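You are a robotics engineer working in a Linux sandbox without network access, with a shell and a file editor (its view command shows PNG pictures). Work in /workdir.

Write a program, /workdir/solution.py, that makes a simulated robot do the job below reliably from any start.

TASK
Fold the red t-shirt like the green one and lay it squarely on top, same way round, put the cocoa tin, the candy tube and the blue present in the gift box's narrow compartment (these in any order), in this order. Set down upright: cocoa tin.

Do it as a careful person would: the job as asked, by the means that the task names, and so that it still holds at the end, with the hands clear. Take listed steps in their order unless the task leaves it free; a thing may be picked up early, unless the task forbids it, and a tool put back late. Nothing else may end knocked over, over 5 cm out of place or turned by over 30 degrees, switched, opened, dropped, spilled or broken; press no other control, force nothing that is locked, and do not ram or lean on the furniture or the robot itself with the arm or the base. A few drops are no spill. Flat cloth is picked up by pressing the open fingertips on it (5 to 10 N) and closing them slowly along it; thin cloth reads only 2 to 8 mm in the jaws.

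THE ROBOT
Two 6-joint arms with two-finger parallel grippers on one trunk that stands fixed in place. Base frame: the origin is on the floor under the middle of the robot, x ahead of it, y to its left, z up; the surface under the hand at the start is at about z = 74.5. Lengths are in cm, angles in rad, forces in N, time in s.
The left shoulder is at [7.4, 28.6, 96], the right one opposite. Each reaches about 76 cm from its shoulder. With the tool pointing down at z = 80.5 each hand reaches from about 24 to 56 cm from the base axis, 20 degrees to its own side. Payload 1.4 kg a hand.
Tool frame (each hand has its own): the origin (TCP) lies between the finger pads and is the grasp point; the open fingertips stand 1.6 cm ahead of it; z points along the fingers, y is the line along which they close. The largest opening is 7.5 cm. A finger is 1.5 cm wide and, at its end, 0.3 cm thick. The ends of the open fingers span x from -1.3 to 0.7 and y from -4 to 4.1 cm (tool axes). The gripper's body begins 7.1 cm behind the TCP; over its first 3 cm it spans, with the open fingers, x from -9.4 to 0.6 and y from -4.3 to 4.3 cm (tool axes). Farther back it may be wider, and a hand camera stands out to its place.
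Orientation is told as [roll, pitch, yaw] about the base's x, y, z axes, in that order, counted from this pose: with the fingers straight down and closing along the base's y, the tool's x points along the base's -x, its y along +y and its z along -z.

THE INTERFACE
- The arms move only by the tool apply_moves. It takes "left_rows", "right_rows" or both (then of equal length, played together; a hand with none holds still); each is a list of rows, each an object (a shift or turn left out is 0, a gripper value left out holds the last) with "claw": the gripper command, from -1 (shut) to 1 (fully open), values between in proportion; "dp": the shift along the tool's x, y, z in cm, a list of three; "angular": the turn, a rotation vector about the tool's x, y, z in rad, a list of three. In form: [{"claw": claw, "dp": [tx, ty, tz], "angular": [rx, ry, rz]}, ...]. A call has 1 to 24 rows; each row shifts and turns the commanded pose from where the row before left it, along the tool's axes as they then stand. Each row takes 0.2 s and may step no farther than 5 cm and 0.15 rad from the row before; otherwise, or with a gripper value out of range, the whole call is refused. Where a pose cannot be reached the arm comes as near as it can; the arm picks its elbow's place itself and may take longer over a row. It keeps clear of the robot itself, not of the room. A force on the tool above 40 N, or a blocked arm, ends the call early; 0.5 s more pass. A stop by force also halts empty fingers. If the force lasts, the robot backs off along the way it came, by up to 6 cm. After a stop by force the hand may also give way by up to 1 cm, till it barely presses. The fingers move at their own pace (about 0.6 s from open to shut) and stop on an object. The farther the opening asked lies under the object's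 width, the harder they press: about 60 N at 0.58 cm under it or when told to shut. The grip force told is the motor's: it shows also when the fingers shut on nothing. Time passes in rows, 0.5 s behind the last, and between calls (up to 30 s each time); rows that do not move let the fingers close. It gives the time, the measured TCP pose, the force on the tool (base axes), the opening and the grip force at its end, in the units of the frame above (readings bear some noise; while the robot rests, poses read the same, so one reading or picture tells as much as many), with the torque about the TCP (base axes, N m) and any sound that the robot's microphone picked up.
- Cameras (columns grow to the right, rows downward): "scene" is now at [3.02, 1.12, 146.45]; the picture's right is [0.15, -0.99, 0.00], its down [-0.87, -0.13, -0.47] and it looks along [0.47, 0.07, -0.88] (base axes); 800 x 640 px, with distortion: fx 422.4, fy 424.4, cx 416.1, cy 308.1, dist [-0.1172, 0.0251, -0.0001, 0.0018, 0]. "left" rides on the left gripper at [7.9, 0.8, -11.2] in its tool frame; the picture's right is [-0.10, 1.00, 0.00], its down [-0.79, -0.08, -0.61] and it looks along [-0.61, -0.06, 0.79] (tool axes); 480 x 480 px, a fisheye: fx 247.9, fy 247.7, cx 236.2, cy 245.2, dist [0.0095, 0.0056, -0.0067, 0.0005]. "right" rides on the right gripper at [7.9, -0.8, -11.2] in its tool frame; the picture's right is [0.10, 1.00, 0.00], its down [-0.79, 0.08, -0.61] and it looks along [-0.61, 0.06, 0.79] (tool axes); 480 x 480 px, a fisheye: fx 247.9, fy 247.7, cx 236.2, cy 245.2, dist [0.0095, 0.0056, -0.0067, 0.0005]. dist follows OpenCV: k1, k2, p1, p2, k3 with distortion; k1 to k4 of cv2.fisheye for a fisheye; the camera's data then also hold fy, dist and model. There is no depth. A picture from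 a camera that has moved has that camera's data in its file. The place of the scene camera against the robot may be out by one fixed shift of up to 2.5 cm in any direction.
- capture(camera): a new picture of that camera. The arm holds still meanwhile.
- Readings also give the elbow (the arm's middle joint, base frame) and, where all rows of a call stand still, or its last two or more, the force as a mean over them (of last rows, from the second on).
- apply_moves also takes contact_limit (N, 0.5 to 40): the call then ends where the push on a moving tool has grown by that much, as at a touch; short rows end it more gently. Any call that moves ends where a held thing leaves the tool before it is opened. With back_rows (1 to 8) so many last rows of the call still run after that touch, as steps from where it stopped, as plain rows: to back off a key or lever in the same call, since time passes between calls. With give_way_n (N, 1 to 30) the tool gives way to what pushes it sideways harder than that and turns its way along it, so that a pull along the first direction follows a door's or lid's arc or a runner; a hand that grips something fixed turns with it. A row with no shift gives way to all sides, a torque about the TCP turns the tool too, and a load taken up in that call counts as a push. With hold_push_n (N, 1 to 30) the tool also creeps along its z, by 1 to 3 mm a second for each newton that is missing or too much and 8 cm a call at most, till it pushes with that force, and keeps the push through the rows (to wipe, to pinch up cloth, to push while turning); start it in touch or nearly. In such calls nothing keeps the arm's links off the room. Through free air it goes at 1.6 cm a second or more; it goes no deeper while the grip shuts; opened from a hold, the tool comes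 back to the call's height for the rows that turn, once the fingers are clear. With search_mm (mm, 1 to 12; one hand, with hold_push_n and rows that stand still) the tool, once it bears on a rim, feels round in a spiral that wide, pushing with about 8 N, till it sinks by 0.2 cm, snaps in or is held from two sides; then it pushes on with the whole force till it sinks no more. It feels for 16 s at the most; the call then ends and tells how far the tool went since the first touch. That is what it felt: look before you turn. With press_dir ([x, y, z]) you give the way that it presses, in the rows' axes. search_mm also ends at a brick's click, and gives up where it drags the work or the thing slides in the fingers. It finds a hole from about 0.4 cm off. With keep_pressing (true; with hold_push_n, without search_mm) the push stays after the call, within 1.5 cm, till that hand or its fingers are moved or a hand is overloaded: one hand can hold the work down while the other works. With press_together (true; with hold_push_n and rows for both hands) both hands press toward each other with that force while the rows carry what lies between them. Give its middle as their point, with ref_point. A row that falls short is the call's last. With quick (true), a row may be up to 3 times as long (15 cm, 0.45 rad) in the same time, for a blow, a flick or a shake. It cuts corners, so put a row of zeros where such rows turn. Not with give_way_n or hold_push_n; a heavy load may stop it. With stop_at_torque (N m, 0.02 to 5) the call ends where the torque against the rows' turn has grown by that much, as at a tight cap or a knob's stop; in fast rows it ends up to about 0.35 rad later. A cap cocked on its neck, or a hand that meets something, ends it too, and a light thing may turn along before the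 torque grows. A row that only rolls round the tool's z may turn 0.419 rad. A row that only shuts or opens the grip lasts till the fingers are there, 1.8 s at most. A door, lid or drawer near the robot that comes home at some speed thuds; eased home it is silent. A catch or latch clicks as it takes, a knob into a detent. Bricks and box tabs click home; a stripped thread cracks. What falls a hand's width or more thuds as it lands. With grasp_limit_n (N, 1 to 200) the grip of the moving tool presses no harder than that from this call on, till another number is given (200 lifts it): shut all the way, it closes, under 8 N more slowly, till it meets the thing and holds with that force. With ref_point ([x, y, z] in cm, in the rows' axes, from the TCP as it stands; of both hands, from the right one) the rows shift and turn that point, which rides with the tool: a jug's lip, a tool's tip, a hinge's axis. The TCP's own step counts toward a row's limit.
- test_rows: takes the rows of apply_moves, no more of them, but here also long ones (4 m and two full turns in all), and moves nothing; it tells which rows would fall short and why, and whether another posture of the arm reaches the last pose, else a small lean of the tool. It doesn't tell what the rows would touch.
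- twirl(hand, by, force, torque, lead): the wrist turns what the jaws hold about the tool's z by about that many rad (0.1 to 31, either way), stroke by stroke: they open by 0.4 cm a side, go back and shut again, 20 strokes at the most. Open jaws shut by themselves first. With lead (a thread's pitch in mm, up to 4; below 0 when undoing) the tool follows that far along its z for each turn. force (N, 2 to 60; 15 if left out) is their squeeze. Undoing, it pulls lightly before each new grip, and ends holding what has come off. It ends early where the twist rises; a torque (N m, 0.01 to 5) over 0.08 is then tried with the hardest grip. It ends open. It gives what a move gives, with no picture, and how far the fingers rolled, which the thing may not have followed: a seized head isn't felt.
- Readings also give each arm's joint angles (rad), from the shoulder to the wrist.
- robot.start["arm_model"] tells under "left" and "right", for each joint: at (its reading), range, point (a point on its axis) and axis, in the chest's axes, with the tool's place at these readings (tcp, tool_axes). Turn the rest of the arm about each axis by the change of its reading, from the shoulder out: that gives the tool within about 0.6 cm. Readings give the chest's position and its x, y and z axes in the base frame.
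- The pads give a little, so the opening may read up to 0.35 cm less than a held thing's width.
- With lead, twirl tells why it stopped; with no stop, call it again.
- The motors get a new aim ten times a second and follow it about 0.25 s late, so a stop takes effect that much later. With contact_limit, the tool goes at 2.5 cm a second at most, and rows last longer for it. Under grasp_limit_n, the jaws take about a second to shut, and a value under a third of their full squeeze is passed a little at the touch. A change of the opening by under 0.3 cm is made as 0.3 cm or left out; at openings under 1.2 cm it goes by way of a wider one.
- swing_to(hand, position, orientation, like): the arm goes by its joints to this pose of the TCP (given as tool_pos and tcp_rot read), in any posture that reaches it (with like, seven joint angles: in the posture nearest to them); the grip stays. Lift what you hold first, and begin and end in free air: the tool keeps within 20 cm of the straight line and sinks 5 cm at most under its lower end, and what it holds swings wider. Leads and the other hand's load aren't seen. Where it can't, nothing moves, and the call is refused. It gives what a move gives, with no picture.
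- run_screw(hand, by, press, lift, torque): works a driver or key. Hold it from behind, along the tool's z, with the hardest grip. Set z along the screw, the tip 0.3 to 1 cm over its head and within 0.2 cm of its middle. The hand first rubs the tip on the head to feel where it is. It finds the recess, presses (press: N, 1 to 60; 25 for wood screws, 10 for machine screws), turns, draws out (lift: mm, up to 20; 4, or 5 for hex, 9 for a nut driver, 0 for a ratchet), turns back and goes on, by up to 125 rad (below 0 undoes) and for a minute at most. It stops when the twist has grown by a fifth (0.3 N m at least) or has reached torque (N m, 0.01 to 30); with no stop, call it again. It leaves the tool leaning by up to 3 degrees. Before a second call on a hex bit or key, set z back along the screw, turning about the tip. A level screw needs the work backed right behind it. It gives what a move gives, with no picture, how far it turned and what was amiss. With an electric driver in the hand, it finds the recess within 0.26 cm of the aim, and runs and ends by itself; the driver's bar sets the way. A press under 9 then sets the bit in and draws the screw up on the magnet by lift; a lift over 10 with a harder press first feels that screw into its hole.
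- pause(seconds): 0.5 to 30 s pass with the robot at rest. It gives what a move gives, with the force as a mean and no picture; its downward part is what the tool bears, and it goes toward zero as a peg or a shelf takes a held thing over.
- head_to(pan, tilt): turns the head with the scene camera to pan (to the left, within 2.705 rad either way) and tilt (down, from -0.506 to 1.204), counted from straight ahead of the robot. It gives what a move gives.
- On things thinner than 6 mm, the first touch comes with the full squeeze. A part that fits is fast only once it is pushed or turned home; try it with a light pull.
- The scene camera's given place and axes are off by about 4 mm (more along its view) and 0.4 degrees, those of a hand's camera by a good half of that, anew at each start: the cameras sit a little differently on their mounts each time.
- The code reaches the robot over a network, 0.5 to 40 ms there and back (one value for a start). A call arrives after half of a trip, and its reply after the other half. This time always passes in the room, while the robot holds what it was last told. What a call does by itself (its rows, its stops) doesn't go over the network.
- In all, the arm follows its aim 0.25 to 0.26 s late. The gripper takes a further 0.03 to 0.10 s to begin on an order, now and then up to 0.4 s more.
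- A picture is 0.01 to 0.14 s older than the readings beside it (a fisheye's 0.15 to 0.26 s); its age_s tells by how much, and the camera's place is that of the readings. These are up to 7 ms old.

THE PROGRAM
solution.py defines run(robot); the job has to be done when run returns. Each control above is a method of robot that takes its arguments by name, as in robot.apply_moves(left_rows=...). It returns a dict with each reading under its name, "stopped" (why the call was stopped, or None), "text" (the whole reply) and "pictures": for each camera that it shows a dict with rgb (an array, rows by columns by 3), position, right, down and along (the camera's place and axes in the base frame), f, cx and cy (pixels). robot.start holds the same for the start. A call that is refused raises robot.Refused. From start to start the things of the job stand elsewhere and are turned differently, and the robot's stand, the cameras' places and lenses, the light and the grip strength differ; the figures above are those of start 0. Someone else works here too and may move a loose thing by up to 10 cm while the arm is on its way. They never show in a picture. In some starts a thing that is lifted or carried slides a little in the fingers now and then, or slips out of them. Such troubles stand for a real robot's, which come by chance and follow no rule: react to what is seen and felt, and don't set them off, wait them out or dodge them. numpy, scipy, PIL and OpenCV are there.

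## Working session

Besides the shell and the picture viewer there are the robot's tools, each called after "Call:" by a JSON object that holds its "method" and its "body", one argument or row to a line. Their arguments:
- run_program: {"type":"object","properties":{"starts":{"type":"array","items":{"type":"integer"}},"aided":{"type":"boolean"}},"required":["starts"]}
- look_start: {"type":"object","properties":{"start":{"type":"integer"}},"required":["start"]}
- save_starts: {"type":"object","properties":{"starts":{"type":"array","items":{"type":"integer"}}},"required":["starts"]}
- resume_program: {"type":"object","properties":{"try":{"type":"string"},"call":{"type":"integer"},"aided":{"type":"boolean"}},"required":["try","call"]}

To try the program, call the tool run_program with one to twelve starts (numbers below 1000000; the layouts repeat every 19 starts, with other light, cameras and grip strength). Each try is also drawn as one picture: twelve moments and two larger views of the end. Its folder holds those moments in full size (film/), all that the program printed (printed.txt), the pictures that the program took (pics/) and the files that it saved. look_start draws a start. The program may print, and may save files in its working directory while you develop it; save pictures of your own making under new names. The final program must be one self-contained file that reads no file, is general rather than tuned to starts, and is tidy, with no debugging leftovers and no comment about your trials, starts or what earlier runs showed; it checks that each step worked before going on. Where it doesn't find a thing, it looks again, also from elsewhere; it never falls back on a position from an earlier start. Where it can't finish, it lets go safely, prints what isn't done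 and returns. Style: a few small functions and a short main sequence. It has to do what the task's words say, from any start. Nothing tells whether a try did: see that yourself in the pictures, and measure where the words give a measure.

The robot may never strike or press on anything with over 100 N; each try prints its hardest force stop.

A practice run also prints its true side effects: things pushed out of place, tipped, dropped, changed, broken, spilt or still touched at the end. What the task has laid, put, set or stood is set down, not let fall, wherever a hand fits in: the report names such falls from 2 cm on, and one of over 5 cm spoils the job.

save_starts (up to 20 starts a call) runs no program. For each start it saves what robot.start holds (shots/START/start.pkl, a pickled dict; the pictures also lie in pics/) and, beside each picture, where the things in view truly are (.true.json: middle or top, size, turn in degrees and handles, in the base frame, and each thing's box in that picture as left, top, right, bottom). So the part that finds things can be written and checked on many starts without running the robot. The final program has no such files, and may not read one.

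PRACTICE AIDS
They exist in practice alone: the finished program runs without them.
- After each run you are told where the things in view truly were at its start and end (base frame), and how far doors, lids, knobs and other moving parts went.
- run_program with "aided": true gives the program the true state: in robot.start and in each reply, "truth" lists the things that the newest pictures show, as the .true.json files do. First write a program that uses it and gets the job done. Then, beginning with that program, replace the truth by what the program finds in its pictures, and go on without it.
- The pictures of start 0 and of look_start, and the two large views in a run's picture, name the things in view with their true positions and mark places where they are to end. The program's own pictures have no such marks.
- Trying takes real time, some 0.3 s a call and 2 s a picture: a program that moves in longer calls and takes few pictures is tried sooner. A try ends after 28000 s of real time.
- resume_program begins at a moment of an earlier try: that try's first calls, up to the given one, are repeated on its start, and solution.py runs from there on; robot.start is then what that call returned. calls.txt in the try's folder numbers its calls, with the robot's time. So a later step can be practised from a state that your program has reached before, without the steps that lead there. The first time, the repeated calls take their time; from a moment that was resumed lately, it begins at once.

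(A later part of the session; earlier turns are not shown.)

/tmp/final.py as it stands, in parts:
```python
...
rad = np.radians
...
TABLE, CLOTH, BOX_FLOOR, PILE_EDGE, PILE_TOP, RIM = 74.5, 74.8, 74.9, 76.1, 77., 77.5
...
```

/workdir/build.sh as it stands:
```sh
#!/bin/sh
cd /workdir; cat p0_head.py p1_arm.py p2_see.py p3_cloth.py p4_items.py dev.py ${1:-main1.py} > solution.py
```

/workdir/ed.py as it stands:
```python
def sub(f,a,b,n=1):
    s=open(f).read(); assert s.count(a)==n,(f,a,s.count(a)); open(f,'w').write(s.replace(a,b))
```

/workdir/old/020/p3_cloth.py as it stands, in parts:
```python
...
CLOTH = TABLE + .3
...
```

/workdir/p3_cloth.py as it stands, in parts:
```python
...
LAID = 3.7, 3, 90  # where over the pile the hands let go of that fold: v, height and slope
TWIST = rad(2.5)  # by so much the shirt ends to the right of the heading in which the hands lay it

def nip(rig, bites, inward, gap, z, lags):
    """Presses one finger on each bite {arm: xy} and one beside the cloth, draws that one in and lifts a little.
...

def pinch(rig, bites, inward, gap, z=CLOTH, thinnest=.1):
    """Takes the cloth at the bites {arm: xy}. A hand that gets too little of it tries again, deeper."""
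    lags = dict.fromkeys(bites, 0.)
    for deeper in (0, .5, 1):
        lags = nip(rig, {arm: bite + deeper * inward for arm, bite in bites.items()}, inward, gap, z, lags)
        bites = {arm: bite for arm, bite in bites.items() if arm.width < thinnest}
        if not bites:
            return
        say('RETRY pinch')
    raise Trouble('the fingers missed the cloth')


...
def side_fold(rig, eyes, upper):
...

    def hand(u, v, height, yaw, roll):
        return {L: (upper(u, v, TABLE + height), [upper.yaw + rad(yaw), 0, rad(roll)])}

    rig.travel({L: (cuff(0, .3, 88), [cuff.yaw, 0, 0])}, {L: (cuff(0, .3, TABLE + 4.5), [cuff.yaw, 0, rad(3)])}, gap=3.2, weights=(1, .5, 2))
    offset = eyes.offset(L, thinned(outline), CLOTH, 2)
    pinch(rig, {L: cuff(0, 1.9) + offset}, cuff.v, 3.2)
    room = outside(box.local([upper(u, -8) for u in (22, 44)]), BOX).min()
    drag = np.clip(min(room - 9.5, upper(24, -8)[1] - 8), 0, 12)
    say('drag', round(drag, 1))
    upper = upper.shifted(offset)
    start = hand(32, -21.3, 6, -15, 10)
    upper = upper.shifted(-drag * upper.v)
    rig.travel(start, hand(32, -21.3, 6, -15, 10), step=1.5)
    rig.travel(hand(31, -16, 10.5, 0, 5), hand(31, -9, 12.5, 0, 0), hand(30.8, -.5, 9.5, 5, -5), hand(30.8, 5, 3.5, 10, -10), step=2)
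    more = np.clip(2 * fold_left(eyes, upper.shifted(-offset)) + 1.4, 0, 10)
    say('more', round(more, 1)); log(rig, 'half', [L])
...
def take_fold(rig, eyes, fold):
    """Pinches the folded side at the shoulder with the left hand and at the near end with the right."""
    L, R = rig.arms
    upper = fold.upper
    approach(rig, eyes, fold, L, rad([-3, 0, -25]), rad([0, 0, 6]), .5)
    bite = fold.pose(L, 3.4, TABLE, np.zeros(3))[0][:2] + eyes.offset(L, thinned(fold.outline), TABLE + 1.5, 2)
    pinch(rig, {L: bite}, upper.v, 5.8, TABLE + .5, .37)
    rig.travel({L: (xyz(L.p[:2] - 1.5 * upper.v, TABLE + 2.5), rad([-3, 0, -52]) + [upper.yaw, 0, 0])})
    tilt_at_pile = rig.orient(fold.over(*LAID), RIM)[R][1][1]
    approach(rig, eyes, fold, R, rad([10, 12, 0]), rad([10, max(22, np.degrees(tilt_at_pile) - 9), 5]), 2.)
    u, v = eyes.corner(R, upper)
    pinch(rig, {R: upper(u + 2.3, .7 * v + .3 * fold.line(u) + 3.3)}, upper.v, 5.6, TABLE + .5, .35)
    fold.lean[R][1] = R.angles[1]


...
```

```bash
cd /workdir && python - <<'E'
from ed import sub
f='p3_cloth.py'
sub(f,"TWIST = rad(2.5)","TWIST = rad(3.3)")
sub(f,"np.clip(min(room - 9.5, upper(24, -8)[1] - 8), 0, 12)","np.clip(min(room - 8.2, upper(24, -8)[1] - 8), 0, 13.5)")
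sub(f,'''def pinch(rig, bites, inward, gap, z=CLOTH, thinnest=.1):
    """Takes the cloth at the bites {arm: xy}. A hand that gets too little of it tries again, deeper."""
    lags = dict.fromkeys(bites, 0.)
    for deeper in (0, .5, 1):
        lags = nip(rig, {arm: bite + deeper * inward for arm, bite in bites.items()}, inward, gap, z, lags)
''','''def pinch(rig, bites, inward, gap, z=CLOTH, thinnest=.1, deeper=.5):
    """Takes the cloth at the bites {arm: xy}. A hand that gets too little of it tries again, deeper by so much."""
    lags = dict.fromkeys(bites, 0.)
    for misses in range(3):
        lags = nip(rig, {arm: bite + misses * deeper * inward for arm, bite in bites.items()}, inward, gap, z, lags)
''')
sub(f,'''    pinch(rig, {R: upper(u + 2.3, .7 * v + .3 * fold.line(u) + 3.3)}, upper.v, 5.6, TABLE + .5, .35)
''','''    bite = upper(u + 2.3, fold.line(u) + min(.7 * (v - fold.line(u)), 4.2) + 3.3)
    sag = 3 * max(R.angles[1] - rad(25), 0)
    pinch(rig, {R: bite}, upper.v, 5.6, TABLE + .5 + sag, .35, -1.2)
''')
E
./build.sh main5.py && python fake.py 11 2>&1 | tail -3; grep -E "^(down|drag|TROUBLE|RETRY)" /tmp/log.txt | cut -c1-160
```

```text
Not done: the gifts
11
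   t=160
down    t=12 l [29.4 48.3 73.8] d[0. 0. 0.] a[97.  0. -1.] F[0. 1. 0.] w 3.20 | r [32.3 16.5 71.2] d[0. 0. 0.] a[96. 17. -0.] F[0. 0. 0.] w 3.20
down    t=36 l [37.9  8.6 73.2] d[-0. -0. -0.] a[-30.  -1.   3.] F[0. 1. 0.] w 3.20
drag 9.0
down    t=62 l [44.3 15.6 73.2] d[ 0.  0. -0.] a[ 0. -1.  6.] F[0. 1. 0.] w 5.80
down    t=77 r [30.3 15.1 71.7] d[ 0.  0. -0.] a[5. 8. 5.] F[0. 0. 0.] w 5.60
down    t=12 l [29.4 48.3 73.8] d[0. 0. 0.] a[97.  0. -1.] F[0. 1. 0.] w 3.20 | r [32.3 16.5 71.2] d[0. 0. 0.] a[96. 17. -0.] F[0. 0. 0.] w 3.20
down    t=36 l [37.9  8.6 73.2] d[-0. -0. -0.] a[-30.  -1.   3.] F[0. 1. 0.] w 3.20
drag 9.0
down    t=62 l [44.3 15.6 73.2] d[ 0.  0. -0.] a[ 0. -1.  6.] F[0. 1. 0.] w 5.80
down    t=77 r [30.3 15.1 71.7] d[ 0.  0. -0.] a[5. 8. 5.] F[0. 0. 0.] w 5.60
down    t=11 l [31.  48.1 73.7] d[-0.  0.  0.] a[87.  0. -1.] F[ 0. -0.  0.] w 3.20 | r [29.2 16.6 71.6] d[0. 0. 0.] a[87. 12. -1.] F[ 0. -0.  1.] w 3.20
down    t=36 l [38.   5.5 73.1] d[-0.  0. -0.] a[-30.  -1.   3.] F[ 0. -0.  0.] w 3.20
drag 9.0
down    t=62 l [44.4 12.5 73.1] d[-0.  0. -0.] a[ 0. -1.  6.] F[ 0. -0.  0.] w 5.80
down    t=77 r [30.4 12.  72. ] d[0. 0. 0.] a[3. 8. 5.] F[ 0. -0.  1.] w 5.60
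down    t=11 l [24.  40.  74.2] d[ 0. -0. -0.] a[97.  1. -1.] F[ 0.  0. -0.] w 3.20 | r [27.9 10.  72.6] d[ 0.  0. -0.] a[97. -1. -1.] F[ 0. -0. -0.] w 3.20
down    t=35 l [37.9  3.7 73. ] d[-0. -0. -0.] a[-30.  -1.   3.] F[ 0.  0. -0.] w 3.20
drag 8.5
down    t=61 l [44.4 11.2 73. ] d[ 0. -0. -0.] a[ 0. -1.  6.] F[ 0.  0. -0.] w 5.80
down    t=76 r [30.3 10.8 72.2] d[ 0.  0. -0.] a[2. 8. 5.] F[ 0. -0. -0.] w 5.60
down    t=11 l [24.  40.  74.2] d[ 0. -0. -0.] a[97.  1. -1.] F[ 0.  0. -0.] w 3.20 | r [27.9 10.  72.6] d[ 0.  0. -0.] a[97. -1. -1.] F[ 0. -0. -0.] w 3.20
down    t=35 l [37.9  3.7 73. ] d[-0. -0. -0.] a[-30.  -1.   3.] F[ 0.  0. -0.] w 3.20
drag 8.5
down    t=61 l [44.4 11.2 73. ] d[ 0. -0. -0.] a[ 0. -1.  6.] F[ 0.  0. -0.] w 5.80
down    t=76 r [30.3 10.8 72.2] d[ 0.  0. -0.] a[2. 8. 5.] F[ 0. -0. -0.] w 5.60
down    t=11 l [31.  48.1 73.7] d[-0.  0.  0.] a[87.  0. -1.] F[ 0. -0.  0.] w 3.20 | r [29.2 16.6 71.6] d[0. 0. 0.] a[87. 12. -1.] F[ 0. -0.  1.] w 3.20
down    t=36 l [38.   5.5 73.1] d[-0.  0. -0.] a[-30.  -1.   3.] F[ 0. -0.  0.] w 3.20
drag 9.0
down    t=62 l [44.4 12.5 73.1] d[-0.  0. -0.] a[ 0. -1.  6.] F[ 0. -0.  0.] w 5.80
down    t=77 r [30.4 12.  72. ] d[ 0.  0. -0.] a[3. 8. 5.] F[ 0. -0.  1.] w 5.60
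down    t=11 l [28.  33.8 74.1] d[0. 0. 0.] a[96.  1. -1.] F[-1. -0.  1.] w 3.20 | r [31.2  3.6 72.9] d[0. 0. 0.] a[96. -1. -1.] F[ 0.  0. -2.] w 3.20
down    t=35 l [38.  -1.1 72.7] d[-0. -0. -0.] a[-30.  -1.   3.] F[-1. -0.  1.] w 3.20
drag 4.1
down    t=62 l [44.4 10.7 73. ] d[-0. -0. -0.] a[ 0. -1.  7.] F[-1. -0.  1.] w 5.80
down    t=77 r [30.3 10.3 72.2] d[ 0.  0. -0.] a[2. 8. 5.] F[ 0.  0. -2.] w 5.60
down    t=11 l [31.  48.1 73.7] d[-0.  0.  0.] a[87.  0. -1.] F[ 0. -0.  0.] w 3.20 | r [29.2 16.6 71.6] d[0. 0. 0.] a[87. 12. -1.] F[ 0. -0.  1.] w 3.20
down    t=36 l [38.   5.5 73.1] d[-0.  0. -0.] a[-30.  -1.   3.] F[ 0. -0.  0.] w 3.20
drag 9.0
down    t=62 l [44.4 12.5 73.1] d[-0.  0. -0.] a[ 0. -1.  6.] F[ 0. -0.  0.] w 5.80
down    t=78 r [30.4 12.  72. ] d[ 0.  0. -0.] a[3. 8. 5.] F[ 0. -0.  1.] w 5.60
down    t=11 l [31.  48.1 73.7] d[-0.  0.  0.] a[87.  0. -1.] F[ 0. -0.  0.] w 3.20 | r [29.2 16.6 71.6] d[0. 0. 0.] a[87. 12. -1.] F[ 0. -0.  1.] w 3.20
down    t=36 l [38.   5.5 73.1] d[-0.  0. -0.] a[-30.  -1.   3.] F[ 0. -0.  0.] w 3.20
drag 11.0
down    t=63 l [44.5 10.5 73. ] d[-0.  0. -0.] a[ 0. -1.  7.] F[ 0. -0.  0.] w 5.80
down    t=78 r [30.4  9.8 72.3] d[ 0.  0. -0.] a[5. 8. 4.] F[ 0. -0.  1.] w 5.60
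down    t=21 l [27.9 50.1 73.8] d[0. 0. 0.] a[85. -0. -1.] F[-0. -0.  0.] w 3.20 | r [25.3 18.5 71.6] d[ 0. -0.  0.] a[86. 12. -1.] F[-0. -0.  0.] w 3.20
down    t=46 l [37.9  8.  73.2] d[ 0.  0. -0.] a[-30.  -1.   3.] F[-0. -0.  0.] w 3.20
drag 10.5
down    t=71 l [44.3 13.5 73.1] d[0. 0. 0.] a[ 0. -1.  6.] F[-0. -0.  0.] w 5.80
down    t=86 r [30.3 12.9 72. ] d[0. 0. 0.] a[4. 8. 4.] F[-0. -0.  0.] w 5.60
down    t=11 l [28.  33.8 74.1] d[0. 0. 0.] a[96.  1. -1.] F[-1. -0.  1.] w 3.20 | r [31.2  3.6 72.9] d[0. 0. 0.] a[96. -1. -1.] F[ 0.  0. -2.] w 3.20
down    t=35 l [38.  -1.1 72.7] d[-0. -0. -0.] a[-30.  -1.   3.] F[-1. -0.  1.] w 3.20
drag 6.1
down    t=62 l [44.4  8.7 72.9] d[-0. -0.  0.] a[ 0. -1.  7.] F[-1. -0.  1.] w 5.80
down    t=77 r [30.3  8.1 72.4] d[ 0.  0. -0.] a[4. 8. 4.] F[ 0.  0. -2.] w 5.60
down    t=11 l [26.4 43.  74.1] d[ 0. -0.  0.] a[98.  1. -1.] F[ 1.  0. -0.] w 3.20 | r [30.4 12.5 72.2] d[0. 0. 0.] a[98.  5. -1.] F[-0. -0.  0.] w 3.20
down    t=36 l [37.9  8.5 73.2] d[-0. -0. -0.] a[-30.  -1.   3.] F[ 1.  0. -0.] w 3.20
drag 10.9
down    t=62 l [44.3 13.6 73.1] d[ 0.  0. -0.] a[ 0. -1.  6.] F[ 1.  0. -0.] w 5.80
down    t=77 r [30.3 12.9 72. ] d[ 0.  0. -0.] a[4. 8. 4.] F[-0. -0.  0.] w 5.60
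down    t=21 l [26.5 45.6 74. ] d[ 0. -0. -0.] a[88.  0. -1.] F[ 0. -0. -0.] w 3.20 | r [25.4 14.8 72.2] d[ 0. -0.  0.] a[88.  4. -1.] F[-1.  0. -0.] w 3.20
down    t=45 l [37.9  7.5 73.2] d[-0. -0. -0.] a[-30.  -1.   3.] F[ 0. -0. -0.] w 3.20
drag 10.7
down    t=71 l [44.3 12.8 73.1] d[ 0. -0. -0.] a[ 0. -1.  6.] F[ 0. -0. -0.] w 5.80
down    t=86 r [30.3 12.2 72.1] d[ 0.  0. -0.] a[4. 8. 4.] F[-1.  0. -0.] w 5.60
down    t=12 l [29.4 48.3 73.8] d[0. 0. 0.] a[97.  0. -1.] F[0. 1. 0.] w 3.20 | r [32.3 16.5 71.2] d[0. 0. 0.] a[96. 17. -0.] F[0. 0. 0.] w 3.20
down    t=36 l [37.9  8.6 73.2] d[-0. -0. -0.] a[-30.  -1.   3.] F[0. 1. 0.] w 3.20
drag 10.9
down    t=62 l [44.3 13.7 73.1] d[ 0.  0. -0.] a[ 0. -1.  6.] F[0. 1. 0.] w 5.80
down    t=77 r [30.3 13.  72. ] d[ 0.  0. -0.] a[4. 8. 4.] F[0. 0. 0.] w 5.60
down    t=21 l [27.9 50.1 73.8] d[0. 0. 0.] a[85. -0. -1.] F[-0. -0.  0.] w 3.20 | r [25.3 18.5 71.6] d[ 0. -0.  0.] a[86. 12. -1.] F[-0. -0.  0.] w 3.20
down    t=46 l [37.9  8.  73.2] d[ 0.  0. -0.] a[-30.  -1.   3.] F[-0. -0.  0.] w 3.20
drag 10.5
down    t=71 l [44.3 13.5 73.1] d[0. 0. 0.] a[ 0. -1.  6.] F[-0. -0.  0.] w 5.80
down    t=86 r [30.3 12.9 72. ] d[0. 0. 0.] a[4. 8. 4.] F[-0. -0.  0.] w 5.60
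down    t=11 l [31.  48.1 73.7] d[-0.  0.  0.] a[87.  0. -1.] F[ 0. -0.  0.] w 3.20 | r [29.2 16.6 71.6] d[0. 0. 0.] a[87. 12. -1.] F[ 0. -0.  1.] w 3.20
down    t=36 l [38.   5.5 73.1] d[-0.  0. -0.] a[-30.  -1.   3.] F[ 0. -0.  0.] w 3.20
drag 11.0
down    t=63 l [44.5 10.5 73. ] d[-0.  0. -0.] a[ 0. -1.  7.] F[ 0. -0.  0.] w 5.80
down    t=78 r [30.4  9.8 72.3] d[ 0.  0. -0.] a[5. 8. 4.] F[ 0. -0.  1.] w 5.60
down    t=21 l [26.5 45.6 74. ] d[ 0. -0. -0.] a[88.  0. -1.] F[ 0. -0. -0.] w 3.20 | r [25.4 14.8 72.2] d[ 0. -0.  0.] a[88.  4. -1.] F[-1.  0. -0.] w 3.20
down    t=45 l [37.9  7.5 73.2] d[-0. -0. -0.] a[-30.  -1.   3.] F[ 0. -0. -0.] w 3.20
drag 10.7
down    t=71 l [44.3 12.8 73.1] d[ 0. -0. -0.] a[ 0. -1.  6.] F[ 0. -0. -0.] w 5.80
down    t=86 r [30.3 12.2 72.1] d[ 0.  0. -0.] a[4. 8. 4.] F[-1.  0. -0.] w 5.60
down    t=11 l [31.  48.1 73.7] d[-0.  0.  0.] a[87.  0. -1.] F[ 0. -0.  0.] w 3.20 | r [29.2 16.6 71.6] d[0. 0. 0.] a[87. 12. -1.] F[ 0. -0.  1.] w 3.20
down    t=36 l [38.   5.5 73.1] d[-0.  0. -0.] a[-30.  -1.   3.] F[ 0. -0.  0.] w 3.20
drag 11.0
down    t=63 l [44.5 10.5 73. ] d[-0.  0. -0.] a[ 0. -1.  7.] F[ 0. -0.  0.] w 5.80
down    t=78 r [30.4  9.8 72.3] d[0. 0. 0.] a[5. 9. 4.] F[ 0. -0.  1.] w 5.60
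down    t=21 l [27.9 50.1 73.8] d[0. 0. 0.] a[85. -0. -1.] F[-0. -0.  0.] w 3.20 | r [25.3 18.5 71.6] d[ 0. -0.  0.] a[86. 12. -1.] F[-0. -0.  0.] w 3.20
down    t=46 l [37.9  8.  73.2] d[ 0.  0. -0.] a[-30.  -1.   3.] F[-0. -0.  0.] w 3.20
drag 11.8
down    t=72 l [44.3 12.3 73.1] d[ 0.  0. -0.] a[ 0. -1.  6.] F[-0. -0.  0.] w 5.80
down    t=87 r [30.3 11.6 72.1] d[0. 0. 0.] a[4. 8. 4.] F[-0. -0.  0.] w 5.60
```

```bash
rm -f /tmp/log.txt
```

```text
(no output)
```

Call:
{"method": "run_program", "body": {
  "starts": [68,49,87,52,71,90,28,66,61,72,92,105],
  "aided": true
}}

```text
start 68: the program ran to its end; ended at 242 s after 150 calls; force stops 0; side effects: none; picture: runs/054_start68/film.png
truly, at the start (base frame, cm): red t-shirt middle [47.8, 33.8, 74.7], its own corners (two of the hem, then the upper outer ends) [[23.4, 19.2, 74.7], [26.1, 52.3, 74.7], [61.3, 58.0, 74.8], [57.2, 7.8, 74.8]], the middle of its top edge [68.0, 32.2, 74.7], 100% lying open; cocoa tin middle [25.0, -34.4, 77.5], turned 103.0 degrees; gift box's narrow compartment top [56.3, -12.6, 74.9], turned -97.0 degrees; candy tube middle [32.9, -34.2, 78.2], turned -83.0 degrees; blue present middle [53.6, -36.7, 76.3], turned -22.0 degrees; folded green t-shirt middle [38.3, -10.5, 75.9], turned -97.0 degrees; flat gift box middle [43.2, -11.0, 76.0], turned -97.0 degrees
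truly, at the end (base frame, cm): red t-shirt middle [37.3, -9.6, 78.4], its own corners (two of the hem, then the upper outer ends) [[47.1, -4.8, 78.4], [45.6, -12.3, 77.1], [40.6, -7.1, 77.1], [39.2, -12.5, 78.3]], the middle of its top edge [47.3, -10.3, 77.4], 24% lying open; cocoa tin middle [25.0, -34.4, 77.5], turned 103.0 degrees; gift box's narrow compartment top [56.3, -12.6, 74.9], turned -97.0 degrees; candy tube middle [32.9, -34.2, 78.2], turned -83.0 degrees; blue present middle [53.6, -36.7, 76.3], turned -22.0 degrees; folded green t-shirt middle [38.3, -10.5, 75.9], turned -97.0 degrees; flat gift box middle [43.2, -11.0, 76.0], turned -97.0 degrees
Not done: the gifts

start 49: the program ran to its end; ended at 238 s after 143 calls; force stops 0; side effects: none; picture: runs/054_start49/film.png
truly, at the start (base frame, cm): red t-shirt middle [47.8, 33.8, 74.7], its own corners (two of the hem, then the upper outer ends) [[23.4, 19.2, 74.7], [26.1, 52.3, 74.7], [61.3, 58.0, 74.8], [57.2, 7.8, 74.8]], the middle of its top edge [68.0, 32.2, 74.7], 100% lying open; cocoa tin middle [25.0, -34.4, 77.5], turned 103.0 degrees; gift box's narrow compartment top [56.3, -12.6, 74.9], turned -97.0 degrees; candy tube middle [32.9, -34.2, 78.2], turned -83.0 degrees; blue present middle [53.6, -36.7, 76.3], turned -22.0 degrees; folded green t-shirt middle [38.3, -10.5, 75.9], turned -97.0 degrees; flat gift box middle [43.2, -11.0, 76.0], turned -97.0 degrees
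truly, at the end (base frame, cm): red t-shirt middle [37.8, -10.7, 78.3], its own corners (two of the hem, then the upper outer ends) [[47.3, -6.0, 77.8], [48.7, -12.5, 77.2], [41.1, -6.2, 77.1], [40.0, -13.7, 77.8]], the middle of its top edge [48.0, -11.4, 77.5], 24% lying open; cocoa tin middle [25.0, -34.4, 77.5], turned 103.0 degrees; gift box's narrow compartment top [56.3, -12.6, 74.9], turned -97.0 degrees; candy tube middle [32.9, -34.2, 78.2], turned -83.0 degrees; blue present middle [53.6, -36.7, 76.3], turned -22.0 degrees; folded green t-shirt middle [38.3, -10.5, 75.9], turned -97.0 degrees; flat gift box middle [43.2, -11.0, 76.0], turned -97.0 degrees
Not done: the gifts

start 87: the program ran to its end; ended at 229 s after 144 calls; force stops 0; side effects: none; picture: runs/054_start87/film.png
truly, at the start (base frame, cm): red t-shirt middle [47.8, 33.8, 74.7], its own corners (two of the hem, then the upper outer ends) [[23.4, 19.2, 74.7], [26.1, 52.3, 74.7], [61.3, 58.0, 74.8], [57.2, 7.8, 74.8]], the middle of its top edge [68.0, 32.2, 74.7], 100% lying open; cocoa tin middle [25.0, -34.4, 77.5], turned 103.0 degrees; gift box's narrow compartment top [56.3, -12.6, 74.9], turned -97.0 degrees; candy tube middle [32.9, -34.2, 78.2], turned -83.0 degrees; blue present middle [53.6, -36.7, 76.3], turned -22.0 degrees; folded green t-shirt middle [38.3, -10.5, 75.9], turned -97.0 degrees; flat gift box middle [43.2, -11.0, 76.0], turned -97.0 degrees
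truly, at the end (base frame, cm): red t-shirt middle [36.4, -9.5, 78.2], its own corners (two of the hem, then the upper outer ends) [[44.1, -6.8, 78.7], [45.4, -11.5, 77.2], [40.3, -6.1, 77.1], [37.1, -11.5, 78.0]], the middle of its top edge [47.0, -11.6, 77.1], 26% lying open; cocoa tin middle [25.0, -34.4, 77.5], turned 103.0 degrees; gift box's narrow compartment top [56.3, -12.6, 74.9], turned -97.0 degrees; candy tube middle [32.9, -34.2, 78.2], turned -83.0 degrees; blue present middle [53.6, -36.7, 76.3], turned -22.0 degrees; folded green t-shirt middle [38.3, -10.5, 75.9], turned -97.0 degrees; flat gift box middle [43.2, -11.0, 76.0], turned -97.0 degrees
Not done: the gifts

start 52: the program ran to its end; ended at 227 s after 143 calls; force stops 0; side effects: none; picture: runs/054_start52/film.png
truly, at the start (base frame, cm): red t-shirt middle [54.1, 32.3, 74.7], its own corners (two of the hem, then the upper outer ends) [[30.1, 16.9, 74.7], [31.9, 50.1, 74.7], [66.9, 56.8, 74.8], [64.2, 6.4, 74.8]], the middle of its top edge [74.4, 31.2, 74.7], 100% lying open; cocoa tin middle [53.6, -35.0, 77.5], turned 94.0 degrees; gift box's narrow compartment top [68.0, -10.5, 74.9], turned -83.0 degrees; candy tube middle [29.4, -20.3, 78.2], turned 56.0 degrees; blue present middle [31.1, -31.9, 76.3], turned -124.0 degrees; folded green t-shirt middle [50.0, -12.7, 75.9], turned -84.0 degrees; flat gift box middle [54.9, -12.1, 76.0], turned -83.0 degrees
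truly, at the end (base frame, cm): red t-shirt middle [48.8, -12.7, 78.3], its own corners (two of the hem, then the upper outer ends) [[55.9, -9.4, 77.6], [58.9, -14.6, 77.1], [49.7, -9.2, 77.1], [53.1, -16.0, 77.9]], the middle of its top edge [58.9, -11.0, 78.0], 26% lying open; cocoa tin middle [53.6, -35.0, 77.5], turned 94.0 degrees; gift box's narrow compartment top [68.0, -10.5, 74.9], turned -83.0 degrees; candy tube middle [29.4, -20.3, 78.2], turned 56.0 degrees; blue present middle [31.1, -31.9, 76.3], turned -124.0 degrees
Not done: the gifts

start 71: the program ran to its end; ended at 234 s after 144 calls; force stops 0; side effects: none; picture: runs/054_start71/film.png
truly, at the start (base frame, cm): red t-shirt middle [54.1, 32.3, 74.7], its own corners (two of the hem, then the upper outer ends) [[30.1, 16.9, 74.7], [31.9, 50.1, 74.7], [66.9, 56.8, 74.8], [64.2, 6.4, 74.8]], the middle of its top edge [74.4, 31.2, 74.7], 100% lying open; cocoa tin middle [53.6, -35.0, 77.5], turned 94.0 degrees; gift box's narrow compartment top [68.0, -10.5, 74.9], turned -83.0 degrees; candy tube middle [29.4, -20.3, 78.2], turned 56.0 degrees; blue present middle [31.1, -31.9, 76.3], turned -124.0 degrees; folded green t-shirt middle [50.0, -12.7, 75.9], turned -84.0 degrees; flat gift box middle [54.9, -12.1, 76.0], turned -83.0 degrees
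truly, at the end (base frame, cm): red t-shirt middle [48.1, -14.0, 78.4], its own corners (two of the hem, then the upper outer ends) [[52.6, -9.7, 79.3], [56.8, -13.6, 77.1], [50.0, -10.2, 77.1], [51.3, -17.5, 77.9]], the middle of its top edge [57.6, -12.9, 77.1], 24% lying open; cocoa tin middle [53.6, -35.0, 77.5], turned 94.0 degrees; gift box's narrow compartment top [68.0, -10.6, 74.9], turned -83.0 degrees; candy tube middle [29.4, -20.3, 78.2], turned 56.0 degrees; blue present middle [31.1, -31.9, 76.3], turned -124.0 degrees
Not done: the gifts

start 90: the program ran to its end; ended at 225 s after 141 calls; force stops 0; side effects: none; picture: runs/054_start90/film.png
truly, at the start (base frame, cm): red t-shirt middle [54.1, 32.3, 74.7], its own corners (two of the hem, then the upper outer ends) [[30.1, 16.9, 74.7], [31.9, 50.1, 74.7], [66.9, 56.8, 74.8], [64.2, 6.4, 74.8]], the middle of its top edge [74.4, 31.2, 74.7], 100% lying open; cocoa tin middle [53.6, -35.0, 77.5], turned 94.0 degrees; gift box's narrow compartment top [68.0, -10.5, 74.9], turned -83.0 degrees; candy tube middle [29.4, -20.3, 78.2], turned 56.0 degrees; blue present middle [31.1, -31.9, 76.3], turned -124.0 degrees; folded green t-shirt middle [50.0, -12.7, 75.9], turned -84.0 degrees; flat gift box middle [54.9, -12.1, 76.0], turned -83.0 degrees
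truly, at the end (base frame, cm): red t-shirt middle [48.4, -13.3, 78.4], its own corners (two of the hem, then the upper outer ends) [[55.8, -8.3, 78.0], [58.0, -13.5, 77.1], [51.0, -9.6, 77.1], [51.9, -17.0, 78.2]], the middle of its top edge [58.1, -12.2, 77.1], 25% lying open; cocoa tin middle [53.6, -35.0, 77.5], turned 94.0 degrees; gift box's narrow compartment top [68.0, -10.5, 74.9], turned -83.0 degrees; candy tube middle [29.4, -20.3, 78.2], turned 56.0 degrees; blue present middle [31.1, -31.9, 76.3], turned -124.0 degrees
Not done: the gifts

start 28: the program ran to its end; ended at 221 s after 142 calls; force stops 0; side effects: none; picture: runs/054_start28/film.png
truly, at the start (base frame, cm): red t-shirt middle [52.1, 31.6, 74.7], its own corners (two of the hem, then the upper outer ends) [[31.5, 11.9, 74.7], [26.9, 44.9, 74.7], [60.0, 58.1, 74.8], [66.9, 8.2, 74.8]], the middle of its top edge [72.2, 34.4, 74.7], 100% lying open; cocoa tin middle [33.7, -32.9, 77.5], turned -52.0 degrees; gift box's narrow compartment top [64.0, -11.3, 74.9], turned -95.0 degrees; candy tube middle [54.4, -32.6, 78.2], turned 80.0 degrees; blue present middle [47.0, -31.7, 76.3], turned 43.0 degrees; folded green t-shirt middle [45.9, -9.7, 75.9], turned -96.0 degrees; flat gift box middle [50.8, -10.1, 76.0], turned -95.0 degrees
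truly, at the end (base frame, cm): red t-shirt middle [45.0, -10.3, 78.2], its own corners (two of the hem, then the upper outer ends) [[54.3, -9.7, 77.7], [54.6, -10.4, 77.1], [47.5, -6.4, 77.1], [47.3, -12.1, 78.0]], the middle of its top edge [55.7, -10.8, 78.0], 25% lying open; cocoa tin middle [33.7, -32.9, 77.5], turned -52.0 degrees; gift box's narrow compartment top [64.0, -11.3, 74.9], turned -95.0 degrees; candy tube middle [54.4, -32.6, 78.2], turned 80.0 degrees; blue present middle [47.0, -31.7, 76.3], turned 43.0 degrees
Not done: the gifts

start 66: the program ran to its end; ended at 226 s after 142 calls; force stops 0; side effects: none; picture: runs/054_start66/film.png
truly, at the start (base frame, cm): red t-shirt middle [52.1, 31.6, 74.7], its own corners (two of the hem, then the upper outer ends) [[31.5, 11.9, 74.7], [26.9, 44.9, 74.7], [60.0, 58.1, 74.8], [66.9, 8.2, 74.8]], the middle of its top edge [72.2, 34.4, 74.7], 100% lying open; cocoa tin middle [33.7, -32.9, 77.5], turned -52.0 degrees; gift box's narrow compartment top [64.0, -11.3, 74.9], turned -95.0 degrees; candy tube middle [54.4, -32.6, 78.2], turned 80.0 degrees; blue present middle [47.0, -31.7, 76.3], turned 43.0 degrees; folded green t-shirt middle [45.9, -9.7, 75.9], turned -96.0 degrees; flat gift box middle [50.8, -10.1, 76.0], turned -95.0 degrees
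truly, at the end (base frame, cm): red t-shirt middle [44.8, -8.9, 78.3], its own corners (two of the hem, then the upper outer ends) [[55.6, -5.1, 78.5], [53.3, -15.0, 77.1], [47.3, -8.2, 77.1], [48.4, -13.7, 78.7]], the middle of its top edge [54.1, -9.5, 77.5], 25% lying open; cocoa tin middle [33.7, -32.9, 77.5], turned -52.0 degrees; gift box's narrow compartment top [64.0, -11.3, 74.9], turned -95.0 degrees; candy tube middle [54.4, -32.6, 78.2], turned 80.0 degrees; blue present middle [47.0, -31.7, 76.3], turned 43.0 degrees; folded green t-shirt middle [45.9, -9.7, 75.9], turned -96.0 degrees
Not done: the gifts

start 61: the program ran to its end; ended at 220 s after 141 calls; force stops 0; side effects: none; picture: runs/054_start61/film.png
truly, at the start (base frame, cm): red t-shirt middle [50.6, 29.2, 74.7], its own corners (two of the hem, then the upper outer ends) [[24.0, 18.9, 74.7], [32.3, 51.1, 74.7], [68.0, 50.8, 74.8], [55.4, 2.0, 74.8]], the middle of its top edge [70.2, 24.2, 74.7], 100% lying open; cocoa tin middle [32.0, -35.2, 77.5], turned -40.0 degrees; gift box's narrow compartment top [57.0, -12.5, 74.9], turned -83.0 degrees; candy tube middle [55.7, -35.7, 78.2], turned 23.0 degrees; blue present middle [40.7, -33.5, 76.3], turned 26.0 degrees; folded green t-shirt middle [39.0, -14.7, 75.9], turned -84.0 degrees; flat gift box middle [43.9, -14.0, 76.0], turned -83.0 degrees
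truly, at the end (base frame, cm): red t-shirt middle [38.2, -14.8, 78.2], its own corners (two of the hem, then the upper outer ends) [[46.7, -8.2, 78.9], [48.8, -15.0, 77.1], [38.8, -10.0, 77.1], [39.8, -17.4, 77.8]], the middle of its top edge [48.8, -12.7, 77.6], 25% lying open; cocoa tin middle [32.0, -35.2, 77.5], turned -40.0 degrees; gift box's narrow compartment top [57.0, -12.5, 74.9], turned -83.0 degrees; candy tube middle [55.7, -35.7, 78.2], turned 23.0 degrees; blue present middle [40.7, -33.5, 76.3], turned 26.0 degrees; folded green t-shirt middle [39.0, -14.7, 75.9], turned -84.0 degrees; flat gift box middle [43.9, -14.0, 76.0], turned -83.0 degrees
Not done: the gifts

start 72: the program ran to its end; ended at 216 s after 139 calls; force stops 0; side effects: none; picture: runs/054_start72/film.png
truly, at the start (base frame, cm): red t-shirt middle [52.0, 33.0, 74.7], its own corners (two of the hem, then the upper outer ends) [[26.9, 19.5, 74.7], [31.2, 52.5, 74.7], [66.6, 56.6, 74.8], [60.1, 6.5, 74.8]], the middle of its top edge [72.1, 30.4, 74.7], 100% lying open; cocoa tin middle [50.7, -32.7, 77.5], turned -89.0 degrees; gift box's narrow compartment top [60.1, -13.5, 74.9], turned -89.0 degrees; candy tube middle [39.4, -33.3, 78.2], turned 152.0 degrees; blue present middle [30.5, -30.9, 76.3], turned 41.0 degrees; folded green t-shirt middle [42.0, -13.7, 75.9], turned -90.0 degrees; flat gift box middle [46.9, -13.6, 76.0], turned -89.0 degrees
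truly, at the end (base frame, cm): red t-shirt middle [40.2, -13.8, 78.4], its own corners (two of the hem, then the upper outer ends) [[47.0, -9.0, 78.1], [50.2, -16.8, 77.1], [42.7, -9.3, 77.1], [42.2, -17.8, 78.0]], the middle of its top edge [51.0, -14.3, 77.2], 24% lying open; cocoa tin middle [50.7, -32.7, 77.5], turned -89.0 degrees; gift box's narrow compartment top [60.1, -13.5, 74.9], turned -89.0 degrees; candy tube middle [39.4, -33.3, 78.2], turned 152.0 degrees; blue present middle [30.5, -30.9, 76.3], turned 41.0 degrees; folded green t-shirt middle [42.0, -13.7, 75.9], turned -90.0 degrees; flat gift box middle [46.9, -13.6, 76.0], turned -89.0 degrees
Not done: the gifts

start 92: the program ran to its end; ended at 228 s after 142 calls; force stops 0; side effects: none; picture: runs/054_start92/film.png
truly, at the start (base frame, cm): red t-shirt middle [53.6, 21.2, 74.7], its own corners (two of the hem, then the upper outer ends) [[32.2, 2.3, 74.7], [28.9, 35.4, 74.7], [62.5, 47.4, 74.8], [67.5, -2.8, 74.8]], the middle of its top edge [73.8, 23.2, 74.7], 100% lying open; cocoa tin middle [33.8, -44.0, 77.5], turned 58.0 degrees; gift box's narrow compartment top [65.6, -24.5, 74.9], turned -104.0 degrees; candy tube middle [56.2, -45.7, 78.2], turned -141.0 degrees; blue present middle [43.4, -45.0, 76.3], turned -163.0 degrees; folded green t-shirt middle [47.9, -20.2, 75.9], turned -104.0 degrees; flat gift box middle [52.7, -21.4, 76.0], turned -104.0 degrees
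truly, at the end (base frame, cm): red t-shirt middle [47.5, -20.2, 78.3], its own corners (two of the hem, then the upper outer ends) [[57.5, -17.3, 78.5], [56.7, -23.5, 77.1], [50.7, -17.0, 77.1], [48.0, -24.4, 77.8]], the middle of its top edge [57.9, -21.7, 78.0], 26% lying open; cocoa tin middle [33.8, -44.0, 77.5], turned 58.0 degrees; gift box's narrow compartment top [65.6, -24.5, 74.9], turned -104.0 degrees; candy tube middle [56.2, -45.7, 78.2], turned -141.0 degrees; blue present middle [43.4, -45.0, 76.3], turned -163.0 degrees; folded green t-shirt middle [47.9, -20.2, 75.9], turned -104.0 degrees
Not done: the gifts

start 105: the program ran to its end; ended at 234 s after 148 calls; force stops 0; side effects: none; picture: runs/054_start105/film.png
truly, at the start (base frame, cm): red t-shirt middle [45.0, 30.3, 74.7], its own corners (two of the hem, then the upper outer ends) [[21.3, 14.4, 74.7], [22.5, 47.7, 74.7], [57.4, 55.1, 74.8], [55.6, 4.7, 74.8]], the middle of its top edge [65.3, 29.6, 74.7], 100% lying open; cocoa tin middle [21.1, -32.1, 77.5], turned 86.0 degrees; gift box's narrow compartment top [48.3, -9.9, 74.9], turned -89.0 degrees; candy tube middle [37.9, -28.5, 78.2], turned 172.0 degrees; blue present middle [46.2, -35.1, 76.3], turned -108.0 degrees; folded green t-shirt middle [30.1, -10.2, 75.9], turned -90.0 degrees; flat gift box middle [35.0, -10.1, 76.0], turned -89.0 degrees
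truly, at the end (base frame, cm): red t-shirt middle [28.5, -9.3, 78.3], its own corners (two of the hem, then the upper outer ends) [[34.9, -7.9, 78.6], [33.7, -10.3, 77.5], [26.0, -5.0, 77.1], [31.6, -10.5, 77.4]], the middle of its top edge [37.8, -9.5, 77.2], 25% lying open; cocoa tin middle [21.1, -32.1, 77.5], turned 86.0 degrees; gift box's narrow compartment top [48.3, -9.9, 74.9], turned -89.0 degrees; candy tube middle [37.9, -28.5, 78.2], turned 172.0 degrees; blue present middle [46.2, -35.1, 76.3], turned -108.0 degrees; folded green t-shirt middle [30.1, -10.2, 75.9], turned -90.0 degrees; flat gift box middle [35.0, -10.1, 76.0], turned -89.0 degrees
Not done: the gifts
```

```bash
cd /workdir && mkdir -p old/054 && cp p*.py main*.py old/054/ && python ext.py -v 054; python fin.py v/f.png 6 10 79 $(ls -d runs/054_* | sort -t t -k3 -n); grep -nE "RETRY|TROUBLE|force" -A1 runs/054_*/log.txt | cut -c1-200; python t61.py 054 | head -13
```

```text
  28 -11.0  11.1 -10.1   8.9  22.1  19.1 -10.0   7.9   0.2   5.8   6.5  18.5   9.2
  49 -10.7  12.0  -8.7   7.8  22.7  16.4  -8.3   7.5  -1.2   2.8  -0.0  16.4   9.4
  52 -12.5  10.2  -9.8   9.2  22.7  19.0  -9.5   9.0  -3.1   1.3  -1.5  18.9   9.0
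  61 -10.9  12.0  -9.2   8.4  22.9  17.6  -8.8   8.2   2.6   2.0   2.6  17.2   9.6
  66 -11.9  11.2 -10.1   9.5  23.1  19.5  -9.1   9.1  -9.2   2.5  -9.1  19.7   8.7
  68 -11.6  10.4  -8.3   9.3  22.0  17.6  -7.8   9.0  -5.4   1.9  -3.8  17.5   9.2
  71 -12.1   9.7 -10.3   7.2  21.8  17.5 -10.0   7.1   0.6  -0.1   2.4  17.7   9.5
  72 -11.8  10.1  -9.7   8.2  21.9  18.0  -8.6   8.0  -5.2  -1.3  -2.2  17.6   9.3
  87 -12.7  10.0  -9.6   9.6  22.7  19.2  -8.6   9.1  -7.7  -4.0  -6.3  18.0   9.4
  90 -12.0   9.5 -10.5   7.9  21.4  18.4  -9.7   7.7  -5.4   0.8   0.9  18.4   9.1
  92 -10.8  12.1  -9.7   8.5  22.9  18.2  -9.6   8.1  -1.1  -2.6  -0.3  18.2   9.5
 105 -11.8  10.1  -8.8   9.9  21.9  18.6  -8.0   9.6   8.0   1.1   3.3  18.4   9.3
054   umin  umax  vmin  vmax   len   wid  Rmid  Lmid  Rang  Lang  rect rectw fill
     -11.7  10.7  -9.6   8.7  22.4  18.3  -9.0   8.3  -2.2   0.8  -0.6  18.0   9.3
       0.6   0.9   0.7   0.8   0.5   0.8   0.7   0.7   4.6   2.5   4.1   0.8   0.2
  run     n   lay   yaw  drag     r pitch     d    du  down  shut    vs     w  off0
   54    61     4   8.0   9.9  52.7  29.0   3.3   0.5   0.5  -0.5   5.0  0.74   1.4
   54    92    16   8.0   7.3  52.7  23.0   2.2  -0.3   0.1  -0.8   3.9  0.70   1.6
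   54   105    10   2.0  13.5  54.8  23.0   2.1   0.0   0.2  -0.6   4.3  0.66  -1.2
   54    72    15  17.0  11.1  55.5  29.0   2.3   1.2   0.4  -0.4   4.3  0.79   0.4
   54    52    14  19.0  11.3  56.5  38.0   4.4   1.2   0.7  -0.3   5.8  0.88  -1.8
   54    71    14  16.0  13.5  56.5  38.0   2.0   1.5   0.5  -0.8   3.9  0.81  -1.0
   54    28     9  11.0  12.3  57.2  28.0   3.6  -0.2   0.6  -0.5   5.3  0.64   1.8
   54    90    14  18.0  10.1  57.4  38.0   5.3   1.6   0.9  -0.2   6.4  0.62  -1.0
   54    87    11  10.0  12.1  57.6  36.0   4.5   0.9   0.5  -0.7   5.6  0.64  -0.6
   54    66     9  10.0  11.5  59.2  38.0   3.9   0.5   1.4   0.6   6.4  0.71  -0.9
   54    49    11  15.0  10.6  59.7  33.0   3.4   2.3   0.9  -0.2   5.4  0.67   0.7
   54    68    11  14.0  12.3  61.5  40.0   5.8   0.8   1.4   0.8   7.8  0.67  -1.9
```

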